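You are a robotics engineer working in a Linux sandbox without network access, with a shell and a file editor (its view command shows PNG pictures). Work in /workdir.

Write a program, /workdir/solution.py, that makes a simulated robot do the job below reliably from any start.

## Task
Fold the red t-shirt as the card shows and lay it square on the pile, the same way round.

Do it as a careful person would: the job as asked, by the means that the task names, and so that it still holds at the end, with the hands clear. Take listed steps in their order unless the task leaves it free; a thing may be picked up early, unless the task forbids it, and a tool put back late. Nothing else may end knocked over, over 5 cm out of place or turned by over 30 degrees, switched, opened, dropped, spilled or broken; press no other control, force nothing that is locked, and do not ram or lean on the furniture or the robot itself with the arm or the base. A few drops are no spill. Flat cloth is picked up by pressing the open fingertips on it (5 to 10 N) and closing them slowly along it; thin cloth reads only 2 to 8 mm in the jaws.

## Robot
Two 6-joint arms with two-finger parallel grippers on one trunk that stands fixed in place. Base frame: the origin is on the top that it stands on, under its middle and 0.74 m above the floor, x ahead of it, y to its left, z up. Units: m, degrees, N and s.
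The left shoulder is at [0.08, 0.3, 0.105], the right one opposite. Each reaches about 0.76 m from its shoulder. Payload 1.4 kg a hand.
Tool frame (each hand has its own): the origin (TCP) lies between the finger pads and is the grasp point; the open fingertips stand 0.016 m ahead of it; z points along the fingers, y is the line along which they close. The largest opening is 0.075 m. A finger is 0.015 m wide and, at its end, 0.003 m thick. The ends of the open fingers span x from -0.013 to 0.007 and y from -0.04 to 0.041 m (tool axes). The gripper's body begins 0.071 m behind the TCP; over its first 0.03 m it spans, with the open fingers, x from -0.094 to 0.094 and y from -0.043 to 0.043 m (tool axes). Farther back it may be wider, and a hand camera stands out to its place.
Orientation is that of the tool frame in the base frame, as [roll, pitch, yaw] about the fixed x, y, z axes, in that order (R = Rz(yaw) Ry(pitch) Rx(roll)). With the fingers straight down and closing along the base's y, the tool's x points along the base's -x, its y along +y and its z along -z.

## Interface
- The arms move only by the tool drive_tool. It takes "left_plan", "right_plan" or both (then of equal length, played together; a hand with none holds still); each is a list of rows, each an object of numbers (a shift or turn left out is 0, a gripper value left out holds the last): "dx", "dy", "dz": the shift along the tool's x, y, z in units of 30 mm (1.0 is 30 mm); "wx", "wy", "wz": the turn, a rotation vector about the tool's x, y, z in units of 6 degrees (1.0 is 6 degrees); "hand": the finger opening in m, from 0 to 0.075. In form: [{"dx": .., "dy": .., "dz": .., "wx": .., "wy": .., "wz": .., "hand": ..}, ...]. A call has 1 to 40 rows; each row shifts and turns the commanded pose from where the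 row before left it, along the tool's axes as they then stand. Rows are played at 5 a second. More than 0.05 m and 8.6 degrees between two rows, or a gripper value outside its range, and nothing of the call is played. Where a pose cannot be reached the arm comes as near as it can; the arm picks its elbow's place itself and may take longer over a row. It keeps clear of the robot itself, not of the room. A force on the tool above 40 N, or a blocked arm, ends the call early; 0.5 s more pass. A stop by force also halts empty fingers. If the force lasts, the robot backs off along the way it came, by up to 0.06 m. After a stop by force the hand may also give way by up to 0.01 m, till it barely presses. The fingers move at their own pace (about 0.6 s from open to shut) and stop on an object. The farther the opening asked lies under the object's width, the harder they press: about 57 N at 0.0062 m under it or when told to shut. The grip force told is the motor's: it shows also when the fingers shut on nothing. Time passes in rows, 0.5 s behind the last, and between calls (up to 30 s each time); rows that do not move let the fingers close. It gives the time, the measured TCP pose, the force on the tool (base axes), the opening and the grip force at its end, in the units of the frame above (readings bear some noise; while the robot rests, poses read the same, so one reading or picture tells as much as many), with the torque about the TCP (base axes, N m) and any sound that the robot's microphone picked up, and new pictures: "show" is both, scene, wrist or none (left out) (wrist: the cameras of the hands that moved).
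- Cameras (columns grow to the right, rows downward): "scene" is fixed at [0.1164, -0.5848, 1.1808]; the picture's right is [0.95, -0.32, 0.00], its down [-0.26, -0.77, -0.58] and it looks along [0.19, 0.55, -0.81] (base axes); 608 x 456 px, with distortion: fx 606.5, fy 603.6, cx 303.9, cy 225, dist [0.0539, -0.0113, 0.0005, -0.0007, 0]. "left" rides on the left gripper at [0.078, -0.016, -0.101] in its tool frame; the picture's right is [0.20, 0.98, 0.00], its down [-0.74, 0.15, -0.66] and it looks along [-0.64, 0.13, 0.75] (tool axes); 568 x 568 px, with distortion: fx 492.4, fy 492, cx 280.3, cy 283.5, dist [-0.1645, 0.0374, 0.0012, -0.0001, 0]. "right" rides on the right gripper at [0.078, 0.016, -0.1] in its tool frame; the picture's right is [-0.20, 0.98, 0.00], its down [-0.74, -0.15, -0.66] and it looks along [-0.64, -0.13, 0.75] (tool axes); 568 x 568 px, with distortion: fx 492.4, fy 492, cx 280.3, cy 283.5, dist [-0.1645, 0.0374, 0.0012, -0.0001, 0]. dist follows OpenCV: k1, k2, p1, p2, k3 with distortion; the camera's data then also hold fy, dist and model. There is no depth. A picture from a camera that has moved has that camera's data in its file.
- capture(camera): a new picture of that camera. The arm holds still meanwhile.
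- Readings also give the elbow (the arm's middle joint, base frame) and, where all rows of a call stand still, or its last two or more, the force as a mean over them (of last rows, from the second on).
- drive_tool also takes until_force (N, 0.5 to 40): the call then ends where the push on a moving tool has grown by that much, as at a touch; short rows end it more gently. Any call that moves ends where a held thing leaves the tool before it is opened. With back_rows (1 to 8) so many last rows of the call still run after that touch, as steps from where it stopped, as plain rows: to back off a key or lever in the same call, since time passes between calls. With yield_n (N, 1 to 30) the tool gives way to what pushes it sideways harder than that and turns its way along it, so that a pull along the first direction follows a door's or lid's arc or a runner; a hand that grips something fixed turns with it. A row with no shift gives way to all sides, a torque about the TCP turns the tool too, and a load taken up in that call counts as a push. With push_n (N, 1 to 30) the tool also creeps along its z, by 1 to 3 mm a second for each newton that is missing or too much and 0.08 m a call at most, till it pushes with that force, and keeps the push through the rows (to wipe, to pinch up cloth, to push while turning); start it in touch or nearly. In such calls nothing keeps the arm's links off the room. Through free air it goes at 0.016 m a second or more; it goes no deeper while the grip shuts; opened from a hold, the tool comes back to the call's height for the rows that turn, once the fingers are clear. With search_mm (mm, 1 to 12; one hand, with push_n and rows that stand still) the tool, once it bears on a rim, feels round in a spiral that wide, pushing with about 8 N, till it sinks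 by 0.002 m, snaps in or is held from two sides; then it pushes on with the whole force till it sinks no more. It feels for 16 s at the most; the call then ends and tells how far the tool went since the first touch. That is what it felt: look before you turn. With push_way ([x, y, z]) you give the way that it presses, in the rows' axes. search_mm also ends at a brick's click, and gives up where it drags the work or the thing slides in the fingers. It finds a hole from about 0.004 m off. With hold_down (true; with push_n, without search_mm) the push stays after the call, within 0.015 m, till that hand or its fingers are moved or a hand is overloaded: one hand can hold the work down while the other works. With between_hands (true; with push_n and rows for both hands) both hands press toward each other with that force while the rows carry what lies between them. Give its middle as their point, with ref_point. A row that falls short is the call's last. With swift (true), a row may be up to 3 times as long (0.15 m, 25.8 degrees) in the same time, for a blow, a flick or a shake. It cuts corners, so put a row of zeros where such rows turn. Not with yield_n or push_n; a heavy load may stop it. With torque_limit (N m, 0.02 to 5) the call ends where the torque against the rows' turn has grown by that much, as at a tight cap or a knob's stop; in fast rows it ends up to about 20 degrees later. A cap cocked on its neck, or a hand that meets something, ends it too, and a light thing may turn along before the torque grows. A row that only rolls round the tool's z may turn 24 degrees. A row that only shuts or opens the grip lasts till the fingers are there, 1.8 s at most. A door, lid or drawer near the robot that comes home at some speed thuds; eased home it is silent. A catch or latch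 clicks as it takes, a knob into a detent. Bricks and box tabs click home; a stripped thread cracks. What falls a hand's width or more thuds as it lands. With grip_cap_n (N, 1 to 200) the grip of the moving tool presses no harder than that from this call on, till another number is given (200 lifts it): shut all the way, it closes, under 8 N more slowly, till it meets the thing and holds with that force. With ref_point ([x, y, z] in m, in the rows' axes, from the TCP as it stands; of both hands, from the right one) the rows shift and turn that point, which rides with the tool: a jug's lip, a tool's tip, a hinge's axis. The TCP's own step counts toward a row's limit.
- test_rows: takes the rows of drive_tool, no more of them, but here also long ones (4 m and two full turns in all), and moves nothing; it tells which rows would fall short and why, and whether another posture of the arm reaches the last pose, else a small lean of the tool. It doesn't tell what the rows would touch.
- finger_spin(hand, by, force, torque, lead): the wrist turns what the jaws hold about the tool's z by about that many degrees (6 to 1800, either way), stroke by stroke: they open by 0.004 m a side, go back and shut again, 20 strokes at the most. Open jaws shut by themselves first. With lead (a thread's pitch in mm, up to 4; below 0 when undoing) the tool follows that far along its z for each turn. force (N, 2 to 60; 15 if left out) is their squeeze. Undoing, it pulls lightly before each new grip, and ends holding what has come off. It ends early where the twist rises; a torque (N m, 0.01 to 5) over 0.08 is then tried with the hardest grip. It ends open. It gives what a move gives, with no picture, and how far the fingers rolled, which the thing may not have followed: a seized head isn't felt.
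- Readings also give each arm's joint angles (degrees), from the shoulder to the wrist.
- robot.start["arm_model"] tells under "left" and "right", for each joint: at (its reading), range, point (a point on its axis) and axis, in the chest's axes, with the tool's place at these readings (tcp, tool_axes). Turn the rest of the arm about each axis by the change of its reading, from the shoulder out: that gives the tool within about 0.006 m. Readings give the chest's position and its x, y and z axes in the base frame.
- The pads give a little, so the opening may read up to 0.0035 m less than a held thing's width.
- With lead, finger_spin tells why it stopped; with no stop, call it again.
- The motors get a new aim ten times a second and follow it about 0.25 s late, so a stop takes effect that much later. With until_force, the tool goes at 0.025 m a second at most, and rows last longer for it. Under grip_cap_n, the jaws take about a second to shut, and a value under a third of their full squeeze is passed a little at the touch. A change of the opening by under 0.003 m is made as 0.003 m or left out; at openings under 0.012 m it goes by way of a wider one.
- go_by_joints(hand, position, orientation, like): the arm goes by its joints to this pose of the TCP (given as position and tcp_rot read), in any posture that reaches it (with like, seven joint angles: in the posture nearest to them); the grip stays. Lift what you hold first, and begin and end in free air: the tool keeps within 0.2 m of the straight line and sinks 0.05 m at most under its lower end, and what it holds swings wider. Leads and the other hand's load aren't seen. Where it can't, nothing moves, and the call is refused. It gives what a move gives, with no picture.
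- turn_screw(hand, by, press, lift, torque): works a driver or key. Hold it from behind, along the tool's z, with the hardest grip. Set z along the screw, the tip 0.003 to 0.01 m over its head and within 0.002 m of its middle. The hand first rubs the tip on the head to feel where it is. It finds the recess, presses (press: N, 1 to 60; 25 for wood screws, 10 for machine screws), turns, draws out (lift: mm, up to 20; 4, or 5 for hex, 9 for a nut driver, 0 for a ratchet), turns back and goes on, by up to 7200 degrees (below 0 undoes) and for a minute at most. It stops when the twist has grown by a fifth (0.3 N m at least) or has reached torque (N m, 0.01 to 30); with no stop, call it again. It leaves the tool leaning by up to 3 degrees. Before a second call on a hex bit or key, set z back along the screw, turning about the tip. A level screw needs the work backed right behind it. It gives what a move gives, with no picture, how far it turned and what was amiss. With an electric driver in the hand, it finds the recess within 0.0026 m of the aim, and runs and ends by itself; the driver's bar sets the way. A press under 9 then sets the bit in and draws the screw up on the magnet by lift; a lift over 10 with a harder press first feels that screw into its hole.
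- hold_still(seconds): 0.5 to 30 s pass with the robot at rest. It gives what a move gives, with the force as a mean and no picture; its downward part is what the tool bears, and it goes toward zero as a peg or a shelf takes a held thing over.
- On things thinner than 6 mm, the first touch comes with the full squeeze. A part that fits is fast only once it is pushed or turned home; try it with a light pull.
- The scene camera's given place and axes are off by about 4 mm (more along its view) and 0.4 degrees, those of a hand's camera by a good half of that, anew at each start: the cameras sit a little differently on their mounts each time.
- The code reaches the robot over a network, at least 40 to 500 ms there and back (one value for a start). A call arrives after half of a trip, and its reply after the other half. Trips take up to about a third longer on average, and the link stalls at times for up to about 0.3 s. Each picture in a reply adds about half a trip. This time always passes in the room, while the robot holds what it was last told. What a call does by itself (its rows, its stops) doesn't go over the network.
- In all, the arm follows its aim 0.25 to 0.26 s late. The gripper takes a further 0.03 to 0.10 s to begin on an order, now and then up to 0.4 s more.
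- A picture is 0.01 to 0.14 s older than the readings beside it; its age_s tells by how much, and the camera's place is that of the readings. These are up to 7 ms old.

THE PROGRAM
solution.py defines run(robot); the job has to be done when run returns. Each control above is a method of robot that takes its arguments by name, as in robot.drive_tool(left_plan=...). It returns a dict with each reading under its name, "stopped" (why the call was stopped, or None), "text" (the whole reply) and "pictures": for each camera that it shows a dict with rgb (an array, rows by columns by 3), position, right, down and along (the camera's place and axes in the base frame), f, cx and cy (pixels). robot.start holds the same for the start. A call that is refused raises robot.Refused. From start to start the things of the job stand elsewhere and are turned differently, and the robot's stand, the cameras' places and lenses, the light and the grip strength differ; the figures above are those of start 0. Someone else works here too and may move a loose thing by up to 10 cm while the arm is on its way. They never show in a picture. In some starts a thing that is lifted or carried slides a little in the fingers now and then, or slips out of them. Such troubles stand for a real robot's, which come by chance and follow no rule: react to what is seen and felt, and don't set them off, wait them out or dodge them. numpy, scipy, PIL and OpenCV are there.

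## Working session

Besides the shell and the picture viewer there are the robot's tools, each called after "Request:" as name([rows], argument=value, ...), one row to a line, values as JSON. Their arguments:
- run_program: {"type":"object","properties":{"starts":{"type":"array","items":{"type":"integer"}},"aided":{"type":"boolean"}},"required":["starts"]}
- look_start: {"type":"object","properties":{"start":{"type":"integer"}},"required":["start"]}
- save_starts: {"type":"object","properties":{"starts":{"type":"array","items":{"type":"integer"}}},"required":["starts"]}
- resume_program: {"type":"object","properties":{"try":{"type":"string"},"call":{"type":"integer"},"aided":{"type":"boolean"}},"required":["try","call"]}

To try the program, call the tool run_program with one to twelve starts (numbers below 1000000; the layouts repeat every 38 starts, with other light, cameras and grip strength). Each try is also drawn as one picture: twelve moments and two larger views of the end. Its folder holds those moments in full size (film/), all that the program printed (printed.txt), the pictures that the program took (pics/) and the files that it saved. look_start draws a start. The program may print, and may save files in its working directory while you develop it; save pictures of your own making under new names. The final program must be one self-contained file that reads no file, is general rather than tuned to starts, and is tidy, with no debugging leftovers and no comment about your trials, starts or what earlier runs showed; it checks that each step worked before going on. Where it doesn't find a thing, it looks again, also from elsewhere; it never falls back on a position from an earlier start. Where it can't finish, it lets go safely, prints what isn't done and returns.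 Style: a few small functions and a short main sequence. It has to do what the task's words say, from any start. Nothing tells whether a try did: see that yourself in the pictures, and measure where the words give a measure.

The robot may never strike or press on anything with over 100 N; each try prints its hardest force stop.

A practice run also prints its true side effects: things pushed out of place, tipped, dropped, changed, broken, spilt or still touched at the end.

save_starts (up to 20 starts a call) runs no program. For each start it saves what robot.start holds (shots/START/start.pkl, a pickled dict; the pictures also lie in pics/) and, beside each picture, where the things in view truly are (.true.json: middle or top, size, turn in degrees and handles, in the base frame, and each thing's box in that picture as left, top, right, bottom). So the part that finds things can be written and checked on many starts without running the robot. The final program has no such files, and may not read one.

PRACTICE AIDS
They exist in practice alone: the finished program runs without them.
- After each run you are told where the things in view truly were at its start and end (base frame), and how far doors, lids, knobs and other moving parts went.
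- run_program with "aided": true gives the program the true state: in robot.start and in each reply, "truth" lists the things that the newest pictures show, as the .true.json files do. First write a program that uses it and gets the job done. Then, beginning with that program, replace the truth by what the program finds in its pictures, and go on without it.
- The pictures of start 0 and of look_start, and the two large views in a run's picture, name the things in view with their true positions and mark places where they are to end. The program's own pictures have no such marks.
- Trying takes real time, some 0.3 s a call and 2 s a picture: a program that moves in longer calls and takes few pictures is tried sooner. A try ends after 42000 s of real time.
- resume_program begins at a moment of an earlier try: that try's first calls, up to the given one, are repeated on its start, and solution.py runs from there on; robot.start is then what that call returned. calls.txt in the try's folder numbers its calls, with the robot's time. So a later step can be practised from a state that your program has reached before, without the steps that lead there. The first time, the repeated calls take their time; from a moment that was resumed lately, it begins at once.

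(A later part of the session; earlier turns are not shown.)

```bash
cd /workdir/dev; cat parts/e_plan.py parts/f_shirt.py
```

```text
# ---------------------------------------------------------------------------------------------------- planning

HOVER = 0.09
DETOURS = grid([0.2, 0.5, 0.8], [0, -25, 25], [0, -20], [0, -20, 20], [0, -30], [0], [0])
LEANS = grid(np.arange(-40, 100, 8), np.arange(-36, 37, 12))


@dataclass
class Path:
    """Tips and axes of the hands: above the cloth, on it, along their way, and twice on leaving it."""
    hands: tuple
    tips: np.ndarray
    axes: np.ndarray
    spins: list
    cost: np.ndarray

    def step(self, k, shift=0.0, width=None, **options):
        tips = narrowed(self.tips[k], width) if width else self.tips[k]
        return Step(dict(zip(self.hands, zip(tips + shift, self.axes[k]))), **options)

    def steps(self, first, last, speed, spin=60, press=0):
        return [self.step(k, speed=speed, spin=spin, press=press) for k in range(len(self.tips))[first:last]]


def narrowed(pairs, width):
    middle = pairs.mean(-2, keepdims=True)
    return middle + unit(pairs - middle) * width / 2


def heading(pairs):
    """For each of a row of pairs of points, the direction from the second to the first."""
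    return np.unwrap(bearing(pairs[:, 0] - pairs[:, 1]), period=360)[:, None]


def nearer_hand(point):
    return "left" if point[1] > 0 else "right"


def stretch(hand, points):
    """Rough cost of a hand being too far out, too near its foot or behind the trunk."""
    foot, flat, z = BASE[hand][:2], points[..., :2], np.minimum(points[..., 2], 0.2)
    return (excess(norm(flat - foot) - 0.45 - z / 2, 0.075) + excess(0.2 + z / 4 - norm(flat - foot), 0.03)
            + excess(0.16 - off_line(np.zeros(2), foot, flat), 0.03))


def strain(pairs):
    """Rough cost of the worst of a row of (left, right) places of the hands."""
    left, right, a, b = level(pairs[..., 0, :]), level(pairs[..., 1, :]), level(BASE["left"]), level(BASE["right"])

    def parts(p, q, r, s):
        return np.cross(q - p, r - p)[..., 2] * np.cross(q - p, s - p)[..., 2] < 0

    apart = np.minimum(off_line(left, b, right), off_line(right, a, left))
    return (stretch("left", pairs[..., 0, :]) + stretch("right", pairs[..., 1, :])
            + excess(np.minimum(0.22, norm(left - right)) - apart, 0.035)
            + 50 * (parts(a, left, b, right) & parts(b, right, a, left))).max(-1)


def least_strain(pairs):
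    return np.minimum(strain(pairs), strain(pairs[..., ::-1, :]))


def left_first(pairs):
    """The slice that gives each hand the points of a row of pairs that suit it."""
    return slice(None, None, 1 if strain(pairs) < strain(pairs[:, ::-1]) else -1)


def risk(room, centres):
    """Cost of an arm's balls being near the robot or the room."""
    return excess(0.03 - own_gap(centres), 0.012) + np.minimum(excess(0.025 - room.clearance(centres), 0.01), 60)


def rated(room, hand, tips, axes):
    """Joint angles, balls and cost of poses."""
    q, margin = joints_for(hand, tips, axes)
    centres = balls(hand, q)
    return q, centres, excess(12 - margin, 5) + risk(room, centres)


def postures(room, hand, tips, yaw, wish, spins):
    """Axes, balls, cost and roll for each spin of the fingers, each point of a path and each lean of the hand."""
    out = np.unwrap(bearing(tips - BASE[hand]), period=360)
    wanted = np.unwrap(yaw, period=360) - out
    wanted = wrap(wanted[1] + spins[:, None]) + wanted - wanted[1]
    roll = np.clip(wanted, -105, 105)
    leans = toward(out - 90)[:, None] * LEANS[:, :1] + toward(out)[:, None] * LEANS[:, 1:]
    axes = turn(leans) @ tool(out + roll)[:, :, None]
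    axes[:, 1] = tool(yaw[1] + spins[:, None], np.linspace(-44, 44, len(LEANS)))
    q, centres, cost = rated(room, hand, tips[:, None], axes)
    care = np.where(tips[:, 2] < 0.1, 4, 0.5) + 8 * (np.arange(len(tips)) == 1)
    cost += (1 - dot(axes[..., 2], wish[:, None])) * care[:, None]
    cost += 300 * axes[..., 2, 1] ** 2 * (tips[:, 2:] == tips[1, 2])
    cost += ((wanted - roll) ** 2 * care / 4000 + (wrap(2 * spins[:, None]) / 60) ** 2 / len(tips))[..., None]
    return axes, centres, cost, q[..., 5]


def smoothest(axes, cost, roll):
    """Indices of the spin and of the leans that make the cheapest smooth path."""
    fingers, total, back = axes[..., 2], cost[:, 0], []
    for k in range(1, cost.shape[1]):
        bend = np.abs(1 - fingers[:, k] @ np.swapaxes(fingers[:, k - 1], 1, 2))
        ways = total[:, None] + 20 * bend ** 1.5 + 100 * (np.abs(roll[:, k, :, None] - roll[:, k - 1, None]) > 120)
        back.append(ways.argmin(-1))
        total = ways.min(-1) + cost[:, k]
    spin, *leans = np.unravel_index(total.argmin(), total.shape)
    for best in back[::-1]:
        leans.insert(0, best[spin, leans[0]])
    return spin, np.arange(len(leans)), leans


def clash(a, b):
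    return excess(0.03 - gap(a, b), 0.012)


def plan(room, hands, tips, yaw, lean=0.45, slack=15, spins=None):
    """Finds the hands' orientations along tips (point, hand), which begin on the cloth and end where it is let go.

    The fingers close across yaw, give or take slack. At the end they point back by lean toward where they came
    from; with a lean below zero they point ahead all the way.
    """
    back = lean * unit(level(tips[-1] - tips[-2]))
    out = tips[-1] + 0.03 * unit(UP + back) + 0.006 * unit(back)
    yaw = np.pad(yaw + 0 * tips[..., 0], ((1, 2), (0, 0)), "edge")
    tips = np.r_[[tips[0] + HOVER * UP], tips, [out, out + 0.07 * UP]]
    inward = level(tips[:, ::-1] - tips)
    wish = unit(inward) * np.clip((0.24 - norm(inward)) * 3.5, 0, 0.45)[..., None] - UP
    wish[-4 if lean > 0 else 0:-1] -= back
    spins = spins or [grid(np.arange(-slack, slack + 1, 15), [0, 180]).sum(1)] * len(hands)
    axes, centres, cost, roll = zip(*[postures(room, hand, tips[:, i], yaw[:, i], unit(wish[:, i]), spins[i])
                                      for i, hand in enumerate(hands)])
    picks, total = list(map(smoothest, axes, cost, roll)), 0
    for i in (0, 1, 0) * (len(hands) - 1):
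        other = centres[1 - i][picks[1 - i]]
        if clash(centres[i][picks[i]], other).sum() > 0.1:
            picks[i] = smoothest(axes[i], cost[i] + clash(centres[i], other[:, None]), roll[i])
        total = clash(centres[i][picks[i]], other)
    return Path(hands, tips, np.stack([a[pick] for a, pick in zip(axes, picks)], 1),
                [s[[pick[0]]] for s, pick in zip(spins, picks)], total + sum(c[pick] for c, pick in zip(cost, picks)))


def detours(room, starts, goals):
    """For both hands, joint angles to pass on the way to their goals, so as to keep off the room and each other."""
    vias, centres, cost, share = [], [], [], np.linspace(0, 1, 6)[1:, None]
    for hand in HANDS:
        start, goal = starts[hand], goals.get(hand, starts[hand])
        options = DETOURS if hand in goals else DETOURS[:1]
        via = np.clip(start + (goal - start) * options[:, :1] + options[:, 1:], LOW + 1, HIGH - 1)[:, None]
        centres.append(balls(hand, np.concatenate([start + (via - start) * share, via + (goal - via) * share], 1)))
        cost.append((risk(room, centres[-1]) + excess(0.12 - centres[-1][..., :2, 2].min(-1), 0.02)).sum(1)
                    + norm(options[:, 1:]) / 10 + np.abs(options[:, 0] - 0.5))
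        vias.append(via[:, 0])
    left, right = [np.argsort(c)[:20] for c in cost]
    total = cost[0][left, None] + cost[1][right] + clash(centres[0][left, None], centres[1][right]).sum(-1)
    i, j = np.unravel_index(total.argmin(), total.shape)
    return {hand: via for hand, via in zip(HANDS, (vias[0][left[i]], vias[1][right[j]])) if hand in goals}


def view_postures(room, hand, target, count):
    """Joint angles from which a hand's camera looks down on the target from different sides."""
    slant, side, spin, far = grid(np.arange(0, 57, 8), np.arange(0, 360, 30), np.arange(0, 360, 15), [0.35, 0.4]).T
    mount, ray = vec(0.081, -0.016 * SIDE[hand], -0.117), unit(vec(-0.45, 0.1 * SIDE[hand], 0.88))
    axes = turn(toward(side), slant) @ tool(spin) @ turn(unit(np.cross(ray, UP)), np.degrees(np.arccos(ray[2])))
    eyes = target - far[:, None] * (axes @ ray)
    tips = eyes - axes @ mount
    q, _, cost = rated(room, hand, tips, axes)
    cost += slant / 10 + 15 * (0.4 - far) + excess(0.16 - tips[:, 2], 0.02)
    chosen = []
    for _ in range(count):
        chosen.append(cost.argmin())
        cost += 4 * np.exp(-(norm(eyes - eyes[chosen[-1]]) / 0.12) ** 2)
    return q[chosen]


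# ------------------------------------------------------------------------------------------- the shirt's shapes

# Length, half the body's width, half the folded width, and how much cloth a pinch at an edge takes.
LENGTH, BODY, STRIP, BITE = 0.44, 0.155, 0.09, 0.022
NECK = [(-0.05, -0.14), (-0.012, -0.058), (0, -0.05), (-0.008, 0), (0, 0.05), (-0.012, 0.058), (-0.05, 0.14)]
HALF_FOLDED = [(-0.19, -0.14), (-0.197, -0.18), (-0.115, -0.225), *NECK[:-1], (-0.03, STRIP),
               (-LENGTH, STRIP), (-LENGTH, -0.135), (-0.19, -0.14)]


def sided(outline, side):
    """An outline of a shirt whose left side (1) is folded in, for either side."""
    return (np.array(outline) * [1, side])[::side]


def end_of(depth, half_width):
    """The outline of a square end at the origin, with its two sides."""
    return [(depth, half_width), (0, half_width), (0, -half_width), (depth, -half_width)]


def shows_print(shirt):
    return shirt.holes.sum() * CELL ** 2 > 0.001


def flat_frames(shirt):
    """Poses of the hem and of the collar of a shirt that lies spread out, or None if it doesn't."""
    hem, miss = shirt.fit(end_of(0.17, BODY))
    length = shirt.extreme(hem, (1, 0), y=(-0.08, 0.08))[0]
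    collar, neck_miss = shirt.fit(NECK, shifted(hem, length), (0.012, 0.03, 10))
    if miss < 0.4 and neck_miss < 0.5 and 0.28 < length < 0.47:
        return hem, shifted(collar, 0, -local(hem, collar)[1] / 2)
    return None


def half_frames(shirt, side):
    """A half-folded shirt's pose, going by its folded edge, and the pose of its collar."""
    pose, miss = shirt.fit(sided(HALF_FOLDED, side))
    if miss > 0.55:
        raise Failed("the first side is not folded in straight")
    pose = shirt.fit(sided([(-0.04, STRIP), (-LENGTH, STRIP), (-LENGTH, 0)], side), pose, (0.02, 0.02, 5))[0]
    top = shirt.extreme(pose, (1, 0), y=(-0.08, 0.08))[0]
    return pose, shirt.fit(sided(NECK[:-1], side), shifted(pose, top), (0.012, 0.035, 12))[0]


def packet_frame(shirt, angle):
    """Pose and size of a folded shirt whose collar points roughly along angle."""
    pose, size = np.r_[shirt.centre[:2], angle], PILE_SIZE
    for within in (30, 6):
        pose, miss = shirt.fit(box(*size), pose, (0.015, 0.015, within))
        low, high = np.percentile(local(pose, CELLS[shirt.mask])[:, :2], [2, 98], axis=0)
        pose, size = shifted(pose, *(low + high) / 2), (high - low) / 0.96
    if miss > 0.6 or np.abs(size - PILE_SIZE).max() > 0.04:
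        raise Failed("the folded shirt is not square or not of the pile's size")
    return pose, size


def collar_marks(pile, pose):
    """How strongly dark seams show where the collar of a folded shirt at this pose would be."""
    patch, total = put(pose, grid(np.arange(0.04, 0.08, CELL), np.arange(-0.045, 0.045, CELL))), 0
    for view in pile.views:
        seams = np.abs(tints(view, 2)[2] - tints(view, 7)[2]) * view["unhidden"]
        total = total + at(from_above(view, np.dstack([seams, view["unhidden"]]), PILE_TOP), patch).sum(0)
    return total[0] / (total[1] + 1)


def pile_frame(pile):
    pose = pile.fit(PILE_OUTLINE)[0]
    pose = max(pose, shifted(pose, 0, 0, 180), key=lambda way: collar_marks(pile, way))
    pose, miss = pile.fit(PILE_OUTLINE, pose, (0.015, 0.015, 8))
    if miss > 0.5:
        raise Failed("the pile was not made out")
    return pose


# ------------------------------------------------------------------------------------------- where to work on it

PLACES = grid(np.arange(0.1, 0.56, 0.015), np.arange(-0.39, 0.4, 0.015), np.arange(-180, 180, 7.5))

# The hands' way up from a packet's fold, and down onto the pile.
FLIP_GRIP = 0.068
FLIP_LIFT = np.array([[(x, y, z) for y in (FLIP_GRIP, -FLIP_GRIP)]
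                      for x, z in ((-0.1, 0.006), (-0.068, 0.1), (-0.038, 0.25))])
FLIP_LAY = np.array([[(x, y, z + PILE_TOP) for y in (-FLIP_GRIP, FLIP_GRIP)] for x, z in (
    (0.145, 0.225), (0.118, 0.19), (0.08, 0.155), (0.02, 0.095), (-0.042, 0.035), (-0.085, 0.016))])


def arc(start, end):
    """The way of points that are folded over from start to end."""
    t = np.linspace(0, np.pi, 7)[:, None, None]
    rise = 0.42 * norm(end - start)[:, None] * np.sin(t)
    return start + (end - start) * (t / (2 * np.pi) + (1 - np.cos(t)) / 4) + rise * UP


def laying(length, far):
    """Distance from its end point, and height, along the way of a hand that lays down a hanging cloth.

    The hand starts at far; if that is less than the cloth's length, the rest is laid as a pleat.
    """
    near = 0.125 + (length - far) / 2
    slope = [(far - 0.55 * length, 0.45 * length)]
    if far < length:
        slope = [(near, length - 0.9 * (far - near)), (near - 0.02, 0.06)]
    between = ((far + slope[0][0]) / 2, (length + slope[0][1]) / 2 - 0.005)
    return np.array([(far, length + 0.06), (far, length - 0.015), between, *slope, (0.04, 0.03), (0, 0.007)])


def laying_back(end, length, far, width):
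    """The (left, right) places of hands that lay a cloth down along -x."""
    return np.array([[(end + x, y, z) for y in (width / 2, -width / 2)] for x, z in laying(length, far)])


def laying_sideways(side):
    """The (left, right) places of hands that lay a shirt down by the line of its first fold."""
    way = laying(STRIP + 0.24, STRIP + 0.29)
    way[0, 1] -= 0.03
    ends = (-0.017 - BITE, BITE - LENGTH)[::side]
    return np.array([[(x, side * (STRIP - y), z) for x in ends] for y, z in way])


def on_trunk(x, half_width):
    """For all places, the cost of a rectangle of cloth being near the trunk."""
    trunk = -dot(turn(UP, -PLACES[:, 2]), level(PLACES)[:, None])
    return excess(0.08 - norm(trunk - np.clip(trunk, (x[0], -half_width, 0), (x[1], half_width, 0))), 0.015)


def cheapest(rough, exact, places=PLACES, tries=7):
    """The least cost of all places, and that place. The exact cost is added for those of least rough cost."""
    guess, found = rough.copy(), []
    for _ in range(tries):
        k = guess.argmin()
        extra = 0.5 * exact(places[k]).cost.sum()
        found.append((rough[k] + extra, k))
        apart = norm(wrap(places - places[k]) / np.resize([0.04, 0.04, 12], places.shape[1]))
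        guess = np.maximum(guess, rough + extra * np.exp(-apart ** 2))
    return min(found)[0], places[min(found)[1]]


def plan_fold(room, tips, yaw, lean):
    return plan(room, HANDS, tips[:, left_first(tips)], yaw, lean)


def plan_hang(room, grips, yaw, lay, slack=15, spins=None):
    """A path that lifts the shirt by its grips, spreads the hands above the start of lay, and goes along that."""
    halfway = level(0.65 * grips + 0.35 * lay[0]) + lay[0, 0, 2] / 2 * UP
    loose = min(norm(grips[0] - grips[1]), norm(lay[0, 0] - lay[0, 1]))
    tips = np.r_[[grips], narrowed(np.array([halfway, lay[0]]), loose), lay]
    return plan(room, HANDS, tips, yaw + heading(tips) - heading(tips)[0], slack=slack, spins=spins)


def strip_place(room, side):
    """Where to lay the shirt with this side folded in, so that the other folds can be made there."""
    lay, outline = laying_sideways(side), along(sided(HALF_FOLDED, side), 0.11)[0]
    edge = np.array([(0.015 - LENGTH, -side * (BODY - 0.012), 0), (-0.125, -side * 0.225, 0)])
    hem = np.array([(0.012 - LENGTH, y, 0) for y in (0.072, -0.072)])
    second, last = arc(edge, edge * [1, -1, 1] - vec(0, 2 * side * STRIP)), arc(hem, hem * [0, 1, 1] + (-0.03, 0, 0.018))
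    rough = (2 * room.crowding(put(PLACES, outline), 0.02) + 6 * room.crowding(put(PLACES, edge), 0.04)
             + on_trunk((-LENGTH, 0), STRIP) + strain(put(PLACES, lay[[0, -2, -1]]))
             + least_strain(put(PLACES, second[[0, -1]])) + 0.4 * least_strain(put(PLACES, last[::3])))
    return cheapest(rough, lambda place: plan_fold(room, put(place, last), place[2] + 90, 0.45))


def first_grips(hem, collar, side):
    """The (left, right) points on the line of the first fold."""
    return np.stack([put(collar, (-0.03, -side * (STRIP + 0.005))), put(hem, (0, -side * STRIP))][::side], -2)


def first_cost(room, hem, collar, side):
    grips = first_grips(hem, collar, side)
    return 2 * strain(grips[..., None, :, :]) + room.crowding(grips, 0.06)


def flat_lay(room, grips, yaw):
    """The hands' way to lay the shirt flat by its hem, with a pleat where the table is short."""
    found = []
    for length in (0.41, 0.365, 0.32):
        lay = laying_back(BITE - length, LENGTH - BITE, length - BITE, 0.26)
        hems = np.c_[put(PLACES, (-length, 0))[:, :2], PLACES[:, 2]]
        onward = [cost + first_cost(room, hems, PLACES, side) for side, (cost, _) in room.strips.items()]
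        rough = (strain(put(PLACES, lay[[0, -2, -1]])) + on_trunk((-length, 0), BODY) + np.min(onward, 0)
                 + 0.5 * room.crowding(put(PLACES, [*NECK[::2], (-length, BODY), (-length, -BODY)]), 0.02)
                 + 0.1 * room.crowding(put(PLACES, [(-0.15, 0.22), (-0.15, -0.22)]), 0))
        cost, place = cheapest(rough, lambda place: plan_hang(room, grips, yaw, put(place, lay)))
        found.append((cost + excess(LENGTH - length, 0.05), put(place, lay)))
    return min(found, key=lambda option: option[0])[1]


def open_lay(room, grips, yaw):
    """The hands' way to lay the shirt down by its cuffs, so that they can reach its hem afterwards."""
    lay, hem = laying_back(-0.28, 0.28, 0.33, 0.455), put(PLACES, [(0, BODY), (0, -BODY)])
    lay[0, :, 2] = 0.4
    rough = (strain(put(PLACES, lay[[0, -2, -1]])) + on_trunk((-0.28, 0), 0.22)
             + room.crowding(hem, 0.07) + 2 * least_strain(hem[:, None]) + 3 * room.crowding(put(PLACES, lay[-1]), 0.05)
             + room.crowding(put(PLACES, grid([-0.056, -0.14, -0.224], [-0.15, -0.05, 0.05, 0.15])), 0))
    return put(cheapest(rough, lambda place: plan_hang(room, grips, yaw, put(place, lay), 45))[1], lay)


def packet_crowding(room, poses, margin=0.02):
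    return room.crowding(put(poses, grid([-0.5, 0, 0.5], [-0.5, 0, 0.5]) * PILE_SIZE), margin)


def between_packets(a, b):
    """The least width of the lane between folded shirts at two poses."""
    lines = np.stack([a[:, 2], a[:, 2] + 90, b[:, 2], b[:, 2] + 90])
    halves = sum(np.abs(toward(lines - pose[:, 2])[..., :2]) @ PILE_SIZE / 2 for pose in (a, b))
    return (np.abs(dot(toward(lines), level(a - b))) - halves).max(0)


def turning_over(lift, lay):
    """The (left, right) way of hands that lift a packet, swing it round in front of the trunk and lay it down."""
    order = left_first(np.r_[lift, lay])
    ends = np.array([lift[-1], lay[0]])[:, order]
    angles, share = wrap(bearing(ends[:, 0] - ends[:, 1]) - 90) + 90, np.array([[1 / 3], [2 / 3]])
    middles = (1 - share) * ends[0].mean(0) + share * ends[1].mean(0)
    spans = FLIP_GRIP * toward(angles[0] + share * (angles[1] - angles[0])) * [[1], [-1]]
    return np.r_[lift[:, order], middles[:, None] + spans, lay[:, order]]


def plan_flip(room, lift, lay):
    tips = turning_over(lift, lay)
    return plan(room, HANDS, tips, heading(tips), lean=1.0)


def flip_places(room, packet):
    """Where the packet and the pile are to lie, so that both hands can turn the one over onto the other."""
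    room.keep_off()
    spots = np.r_[[packet], PLACES[::5]]
    docks = room.pile - grid(np.arange(-0.26, 0.45, 0.02), np.arange(-0.44, 0.45, 0.02), [0])
    spot_cost = packet_crowding(room, spots) + 3 * (spots != packet).any(1) + np.abs(wrap(spots - packet)[:, 2]) / 45
    dock_cost = packet_crowding(room, docks, 0.05) + 20 * np.abs(local(room.pile, docks)).sum(1)
    options, rough = [], []
    for order in (1, -1):
        lifting = spot_cost + strain(put(spots, FLIP_LIFT[:, ::order]))
        landing = dock_cost + strain(put(docks, FLIP_LAY[:, ::order]))
        i, j = grid(np.argsort(lifting)[:1000], np.argsort(landing)[:100]).astype(int).T
        options.append(np.c_[spots[i], docks[j]])
        rough.append(lifting[i] + landing[j] + excess(0.04 - between_packets(spots[i], docks[j]), 0.012)
                     + excess(0.04 - between_packets(spots[i], (docks[j] + room.pile) / 2), 0.012))
    best = cheapest(np.concatenate(rough), lambda o: plan_flip(room, put(o[:3], FLIP_LIFT), put(o[3:], FLIP_LAY)),
                    np.concatenate(options), 12)[1]
    room.keep_off(room.pile)
    return best[:3], best[3:]


def slide_way(room, start, goal):
    """Poses by which a packet gets to the goal without brushing anything."""
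    change = np.r_[(goal - start)[:2], wrap(goal[2] - start[2])]
    vias = grid(np.arange(-0.12, 0.13, 0.02), np.arange(-0.12, 0.13, 0.02), [0, 0.5, 1])
    vias = np.c_[vias[:, :2] + change[:2] / 2, vias[:, 2] * change[2]][:, None]
    share = np.linspace(0, 1, 5)[1:, None]
    ways = start + np.concatenate([0 * vias, vias * share, vias + (change - vias) * share], 1)
    effort = ((np.diff(ways, axis=1) * [30, 30, 0.03]) ** 2).sum((1, 2))
    return ways[(packet_crowding(room, ways).sum(1) + effort).argmin()]


def plan_either(room, tips, yaw, lean, slack):
    """The path of whichever hand goes along tips better."""
    return min((plan(room, (hand,), tips[:, None], yaw[:, None], lean, slack) for hand in HANDS),
               key=lambda option: option.cost.sum())


def plan_slide(room, start, goal):
    """A path of the open fingertips on the middle of the packet, and where that ends up."""
    way = slide_way(room, start, goal)
    return plan_either(room, level(way), way[:, 2] + 90, 0, 90), goal


def plan_tow(room, start, goal):
    """A path of the shut fingertips on the pile, ahead of its middle so that it trails straight."""
    way = slide_way(room, start, np.r_[goal[:2], start[2]])
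    tips = level(way) + 0.06 * unit(level(goal - start)) + PILE_TOP * UP
    return plan_either(room, tips, way[:, 2], 0, 90), way[-1]


def plan_push(room, start, goal):
    """A path of the open fingertips square on the pile's lowest shirt, for one leg of its way to the goal."""
    options = []
    for face, depth in zip((0, 90, 180, 270), np.tile(PILE_SIZE, 2) / 2):
        ahead, aside, _ = local(start + (0, 0, face), goal)
        if ahead > 0.008 + 0.15 * abs(aside):
            length = min(ahead, 0.22)
            change = np.clip([aside, wrap(goal[2] - start[2])], *np.outer([-length, length], [0.15, 40]))
            way = np.linspace(start, np.r_[put(start + (0, 0, face), (length, change[0]))[:2], start[2] + change[1]], 5)
            tips = put(way + (0, 0, face), (-depth - 0.01, 0, 0.006))
            tips[0] -= 0.03 * toward(start[2] + face)
            path = plan_either(room, tips, way[:, 2] + face, -0.8, 0)
            options.append((path.cost.sum() + packet_crowding(room, way).sum() + 50 * ahead, path, way[-1]))
    if not options:
        raise Failed("the pile would not turn back")
    return min(options, key=lambda option: option[0])[1:]
```

```bash
cd /workdir/dev; cat parts/g_moves.py parts/h_job.py
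```

```text
# ----------------------------------------------------------------------------------------------------- looking

def close_views(arms, room, target, count):
    hand = nearer_hand(target)
    return arms.tour(hand, view_postures(room, hand, target, count))


def wide_views(arms, postures):
    return [view for hand in HANDS for view in arms.tour(hand, mirrored(hand, postures))]


def find(arms, room, views, test, z):
    """The shape of a shirt, with more looks where the views miss it or cut it off."""
    try:
        shape = Shape(views, test, z, doubt=0.1)
    except Failed:
        views = views + wide_views(arms, np.r_[TABLE_VIEWS, ROOM_VIEWS])
        shape = Shape(views, test, z, doubt=0.3)
    for _ in range(3):
        blind = shape.rim[at(depth_in(shape.unseen), shape.rim) > -0.008]
        if len(blind) < 3:
            break
        views = views + close_views(arms, room, blind[len(blind) // 2], 1)
        shape = Shape(views, test, z, doubt=0.1)
    return shape


def survey(arms, room, z=0.004):
    return find(arms, room, wide_views(arms, TABLE_VIEWS), is_red, z)


def inspect(arms, room, near, test, z):
    """The shape of a folded shirt, seen from right above it."""
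    for _ in range(3):
        shape = find(arms, room, close_views(arms, room, vec(*near[:2], z), 3), test, z)
        if norm(shape.centre[:2] - near[:2]) < 0.05:
            break
        near = shape.centre
    return shape


def find_packet(arms, room, near, under=0.0):
    shirt = inspect(arms, room, near, is_red, under + 0.012)
    return shirt, *packet_frame(shirt, near[2])


def find_stack(arms, room, near):
    return find_packet(arms, room, near, PILE_TOP)


def find_pile(arms, room, near):
    pile = inspect(arms, room, near, is_blue, 0.035)
    return pile, pile_frame(pile), PILE_SIZE


# ---------------------------------------------------------------------------------------------- handling cloth

def press_on(arms, shirt, path, opening, force):
    """Sets the open fingertips on the path's first point, unless the shirt has been moved."""
    if path.cost.max() > 150:
        raise Failed("the hands cannot make the next move")
    arms.travel({hand: arms.solve(hand, *goal) for hand, goal in path.step(0).goals.items()}, opening, show="wrist")
    if shirt.strayed([arms.view(hand) for hand in path.hands]) > 0.2:
        raise Missed("the shirt has been moved")
    arms.go(path.step(1, 0.03 * UP, speed=0.2), path.step(1, 0.002 * UP, rows=2), path.step(1, rows=1, press=force))


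def pinch(arms, shirt, path, opening=0.036, force=6):
    press_on(arms, shirt, path, opening, force)
    arms.go(Step(dict.fromkeys(path.hands), 0), path.step(1, 0.02 * UP, rows=2))
    if not all(map(arms.holds, path.hands)):
        raise Missed("the fingers shut on no cloth")


def carry(arms, path, first, last, speed):
    arms.go(*path.steps(first, last, speed))
    if not all(map(arms.holds, path.hands)):
        raise Failed("the cloth slipped out of the fingers")


def let_go(arms, path, opening=0.02):
    arms.go(Step(dict.fromkeys(path.hands), opening), path.step(-2, speed=0.08), path.step(-1))
    arms.park()


def tighten(arms, path, k, lag):
    """Draws the hands apart at a point of the path until the cloth holds them back; returns their distance."""
    for width in np.arange(arms.span() + 0.015, 0.55, 0.015):
        arms.go(path.step(k, width=width, speed=0.2))
        if width - arms.span() > lag:
            break
    return arms.span()


def hang_and_lay(arms, room, shirt, grips, yaw, lay, opening=0.036, slack=15, lag=0.015):
    """Pinches the shirt at grips, lets it hang from a taut edge and lays it down along lay."""
    path = plan_hang(room, grips, yaw, lay, slack)
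    pinch(arms, shirt, path, opening)
    carry(arms, path, 2, 4, 0.2)
    path = plan_hang(room, grips, yaw, narrowed(lay, tighten(arms, path, 3, lag) - 0.002), spins=path.spins)
    for first, last, speed in ((4, 5, 0.1), (5, 6, 0.1), (6, -2, 0.13)):
        carry(arms, path, first, last, speed)
    let_go(arms, path)
    return path.tips[-3]


def fold_over(arms, room, shirt, points, inward, land, speed, lean):
    """Pinches the shirt's edge near two points and folds it over; land tells where the held cloth goes."""
    edge = np.array([shirt.edge(point, inward) for point in points])
    tips = arc(edge + BITE * inward, land(edge + BITE * inward))
    tips[0] = edge + 0.01 * inward
    path = plan_fold(room, tips, bearing(inward) + 90, lean)
    pinch(arms, shirt, path)
    carry(arms, path, 2, 5, speed)
    carry(arms, path, 5, -2, speed)
    let_go(arms, path)


def slide(arms, shape, path, opening, force):
    """Takes the fingertips along a path that slides the packet, or the pile, over the table."""
    press_on(arms, shape, path, opening, force)
    arms.go(*path.steps(2, -2, 0.08, spin=40, press=force))
    lag = level(path.tips[-3, 0] - arms.pose(path.hands[0])[0])
    arms.go(path.step(-3, lag, speed=0.04, press=force), path.step(-2, speed=0.1), path.step(-1))
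    arms.park()


def put_down(arms, room):
    """Lays whatever the hands hold up on free table, lets go and parks them."""
    poses = {hand: arms.pose(hand) for hand in HANDS}
    lifted = [hand for hand in HANDS if arms.holds(hand) and poses[hand][0][2] > 0.05]
    for z in (0.25, 0.04) if lifted else ():
        spots = {hand: room.middle + vec(0, 0.12 * SIDE[hand] * (len(lifted) - 1), z) for hand in lifted}
        with suppress(Failed):
            arms.go(Step({hand: (spots[hand], poses[hand][1]) if hand in lifted else PARKED for hand in HANDS},
                         speed=0.15))
    low = {hand: (level(tip) + HOVER * UP, axes) for hand in HANDS for tip, axes in [arms.pose(hand)] if tip[2] < HOVER}
    with suppress(Failed):
        arms.go(Step(dict.fromkeys(HANDS), 0.04), Step(low, speed=0.15))
    with suppress(Failed):
        arms.park()


@contextmanager
def may_miss(arms, room):
    """Lets go after a missed hold, so that the step can be tried again."""
    try:
        yield
    except Missed as trouble:
        print("Looking again:", trouble)
        put_down(arms, room)


def persistent(step):
    """Repeats a step, which begins with a look, while it misses its hold."""
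    def tries(arms, room, *known):
        for _ in range(3):
            with may_miss(arms, room):
                return step(arms, room, *known)
        raise Failed("the fingers got no hold of the shirt")
    return tries


# ----------------------------------------------------------------------------------------------------- the job

# How a thing is slid: the look for it, the way of the fingertips, their opening and their force.
SLIDE_PACKET = find_packet, plan_slide, 0.075, 5
TOW_PILE = find_pile, plan_tow, 0, 6
PUSH_PILE = find_stack, plan_push, 0.075, 0


def far_corners(room, shirt, held):
    """Two corners of a crumpled shirt that lie far apart, other than its collar and the pair held last."""
    points, outward, _ = shirt.tips()
    if len(points) < 2:
        points, outward = along(shirt.rim, 0.05)
    pairs = np.stack(np.broadcast_arrays(points[:, None], points), 2)
    apart = norm(points[:, None] - points)
    doubt = room.crowding(points[:, None], 0.015) / 30
    if shirt.mask.sum() * CELL ** 2 < 0.05:
        tail = at(depth_in(shirt.depth > 0.05), points).argmin()
        doubt += apart[tail] < 0.05
    worth = apart - least_strain(pairs[:, :, None]) / 300 - (apart < 0.1)
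    if held is not None:
        again = norm(level(points[:, None] - held)).min(1) < 0.07
        worth -= again[:, None] & again
    first = (worth.max(1) - doubt).argmax()
    both = [first, (worth[first] - doubt).argmax()]
    return points[both], outward[both]


def lay_by_corners(arms, room, shirt, held):
    corners, outward = far_corners(room, shirt, held)
    order = left_first(corners[None])
    grips, yaw = (corners - 0.018 * outward)[order], bearing(outward)[order]
    return hang_and_lay(arms, room, shirt, grips, yaw, open_lay(room, grips, yaw), opening=0.045, slack=45, lag=0.025)


def lay_by_hem(arms, room, shirt, hem):
    inward, yaw = toward(hem[2]), hem[2] + 90
    grips = np.array([shirt.edge(point, inward) + 0.01 * inward for point in put(hem, [(0, 0.13), (0, -0.13)])])
    grips = grips[left_first(grips[None])]
    return hang_and_lay(arms, room, shirt, grips, yaw, flat_lay(room, grips, yaw))


def spread_out(arms, room):
    """Hangs the shirt from far corners until its hem shows, and lays it flat by the hem."""
    held, by_hem = None, 0
    for _ in range(10):
        shirt = survey(arms, room)
        frames = by_hem and flat_frames(shirt)
        if frames:
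            return shirt, *frames
        hem, miss = shirt.fit(end_of(0.11, BODY))
        with may_miss(arms, room):
            by_hem = by_hem + 1 if miss < 0.25 and by_hem < 2 else 0
            held = lay_by_hem(arms, room, shirt, hem) if by_hem else lay_by_corners(arms, room, shirt, held)
    raise Failed("the shirt would not lie flat")


def lay_over(arms, room, shirt, hem, collar, side):
    """Hangs the shirt from the line of a side fold and lays it on its other face, with that side folded in."""
    inward = toward(np.array([collar[2] + 180, hem[2]]))[::side]
    edge = np.array([shirt.edge(*line) for line in zip(first_grips(hem, collar, side), inward)])
    grips = edge + np.array([[0.02], [0.01]])[::side] * inward
    yaw = np.array([collar[2], hem[2] + 90])[::side]
    hang_and_lay(arms, room, shirt, grips, yaw, put(room.strips[side][1], laying_sideways(side)))


@persistent
def turn_flat_shirt(arms, room):
    """Spreads the shirt and turns it over once; returns the side that is folded in and whether it is face down."""
    shirt, hem, collar = spread_out(arms, room)
    side = min(room.strips, key=lambda s: room.strips[s][0] + first_cost(room, hem, collar, s))
    lay_over(arms, room, shirt, hem, collar, side)
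    return side, shows_print(shirt)


def fold_sides(arms, room, side, face_down):
    """Turns the shirt over till it is face down with one side folded in well, then folds in the other side."""
    for _ in range(6):
        shirt = survey(arms, room)
        pose, collar = half_frames(shirt, side)
        off_middle = -side * local(pose, collar)[1]
        with may_miss(arms, room):
            if face_down and abs(off_middle) < 0.02:
                return fold_second_side(arms, room, shirt, pose, side, np.clip(off_middle, -0.003, 0.003))
            border = shirt.extreme(pose, (0, -side), x=(0.02 - LENGTH, 0.06 - LENGTH))[1]
            lay_over(arms, room, shirt, shifted(pose, -LENGTH, border + side * BODY), collar, side)
            face_down = not face_down
    raise Failed("the collar would not come to the middle")


def fold_second_side(arms, room, shirt, pose, side, wider):
    """Folds the hem's corner and the sleeve over; returns the pose of the strip."""
    hem = shirt.extreme(pose, (-1, -side), x=(-1, -0.3)) + vec(0.018)
    cuff = shirt.extreme(pose, (0.3, -side), x=(-0.25, 1)) + vec(-0.018, side * 0.01)
    line = -side * (STRIP + 2 * wider + 0.002)

    def land(points):
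        return put(pose, local(pose, points) * [1, -1, 1] + vec(0, 2 * line, 0.008))

    fold_over(arms, room, shirt, put(pose, [hem, cuff]), toward(pose[2] + 90 * side), land, 0.1, 0.9)
    return shifted(pose, 0, -side * wider)


@persistent
def fold_hem(arms, room, near):
    """Folds the hem up to the collar; returns the pose of the packet."""
    shirt = survey(arms, room, 0.006)
    hem, miss = shirt.fit(end_of(LENGTH - 0.04, STRIP), shifted(near, -LENGTH), (0.03, 0.03, 8))
    if miss > 0.5 or np.abs(local(hem, shirt.rim)[:, 1]).max() > STRIP + 0.03:
        raise Failed("the sides are not folded in straight")
    corners = np.array([shirt.extreme(hem, (-1, side), x=(-1, 0.1)) - vec(0, 0.022 * side) for side in (1, -1)])
    top = shirt.extreme(hem, (1, 0))[0]
    land = put(hem, (corners - corners.mean(0)) * [0, 1, 0] + vec(top - 0.025 - BITE, 0, 0.02))
    fold_over(arms, room, shirt, put(hem, corners), toward(hem[2]), lambda _: land, 0.13, 0.45)
    return shifted(hem, top - PILE_SIZE[0] / 2)


def bring(arms, room, means, near, goal, within):
    """Slides a thing until it lies within (distance, angle) of the goal; returns its shape, pose and size."""
    look, plan_way, *touch = means
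    for _ in range(7):
        shape, near, size = look(arms, room, near)
        if norm(near[:2] - goal[:2]) < within[0] and abs(wrap(near[2] - goal[2])) < within[1]:
            return shape, near, size
        with may_miss(arms, room):
            path, end = plan_way(room, near, goal)
            slide(arms, shape, path, *touch)
            near = end
    raise Failed("a folded shirt would not slide into place")


def turn_over(arms, room, shirt, pose, size, lay, z=0.0):
    """Lifts the packet by its fold and lays it down on its other face."""
    inward = toward(pose[2])
    edge = np.array([shirt.edge(point, inward) for point in put(pose, [(-size[0] / 2, y) for y in FLIP_LIFT[0, :, 1]])])
    lift = edge + (FLIP_LIFT[..., :1] + PILE_SIZE[0] / 2) * inward + (FLIP_LIFT[..., 2:] + z) * UP
    path = plan_flip(room, lift, lay)
    pinch(arms, shirt, path, 0.05, 8)
    for first, last, speed in ((2, 7, 0.12), (7, 9, 0.1), (9, -2, 0.1)):
        carry(arms, path, first, last, speed)
    let_go(arms, path, 0.025)


def flaws(arms, room):
    """What is wrong with the shirt on the pile."""
    _, pose, size = find_packet(arms, room, room.pile, PILE_TOP)
    corners = local(room.pile, put(pose, box(*size)))[:, :2]
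    checks = {"its size differs from the pile's": np.abs(size - PILE_SIZE).max() > 0.017,
              "its edges are off the pile's": np.abs(corners - box(*PILE_SIZE)).max() > 0.025}
    return [flaw for flaw, found in checks.items() if found]


def explore(arms):
    """Calibrates the arms, charts the room and chooses the places to work at."""
    arms.park()
    views, pairs = calibrate(arms)
    room = arms.room = Room(views, pairs)
    room.pile = find_pile(arms, room, room.pile)[1]
    room.keep_off(room.pile)
    room.strips = {side: strip_place(room, side) for side in (1, -1)}
    return room


def fold_and_stack(arms, room):
    side, face_down = turn_flat_shirt(arms, room)
    strip = fold_sides(arms, room, side, face_down)
    packet = fold_hem(arms, room, strip)
    before, after = flip_places(room, packet)
    bring(arms, room, packet, before, (0.03, 15))
    turn_packet_over(arms, room, before, after)
    lay_on_pile(arms, room, after)


def run(robot):
    arms = Arms(robot)
    try:
        room = explore(arms)
        for _ in range(ATTEMPTS):
            try:
                fold_and_stack(arms, room)
                break
            except Failed as trouble:
                print("Putting the shirt down:", trouble)
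                put_down(arms, room)
        else:
            raise Failed("the shirt is not folded and on the pile")
        print("The shirt is on the pile.", *["Not right: " + flaw + "." for flaw in flaws(arms, room)])
    except Failed as trouble:
        print("Not done:", trouble)
```

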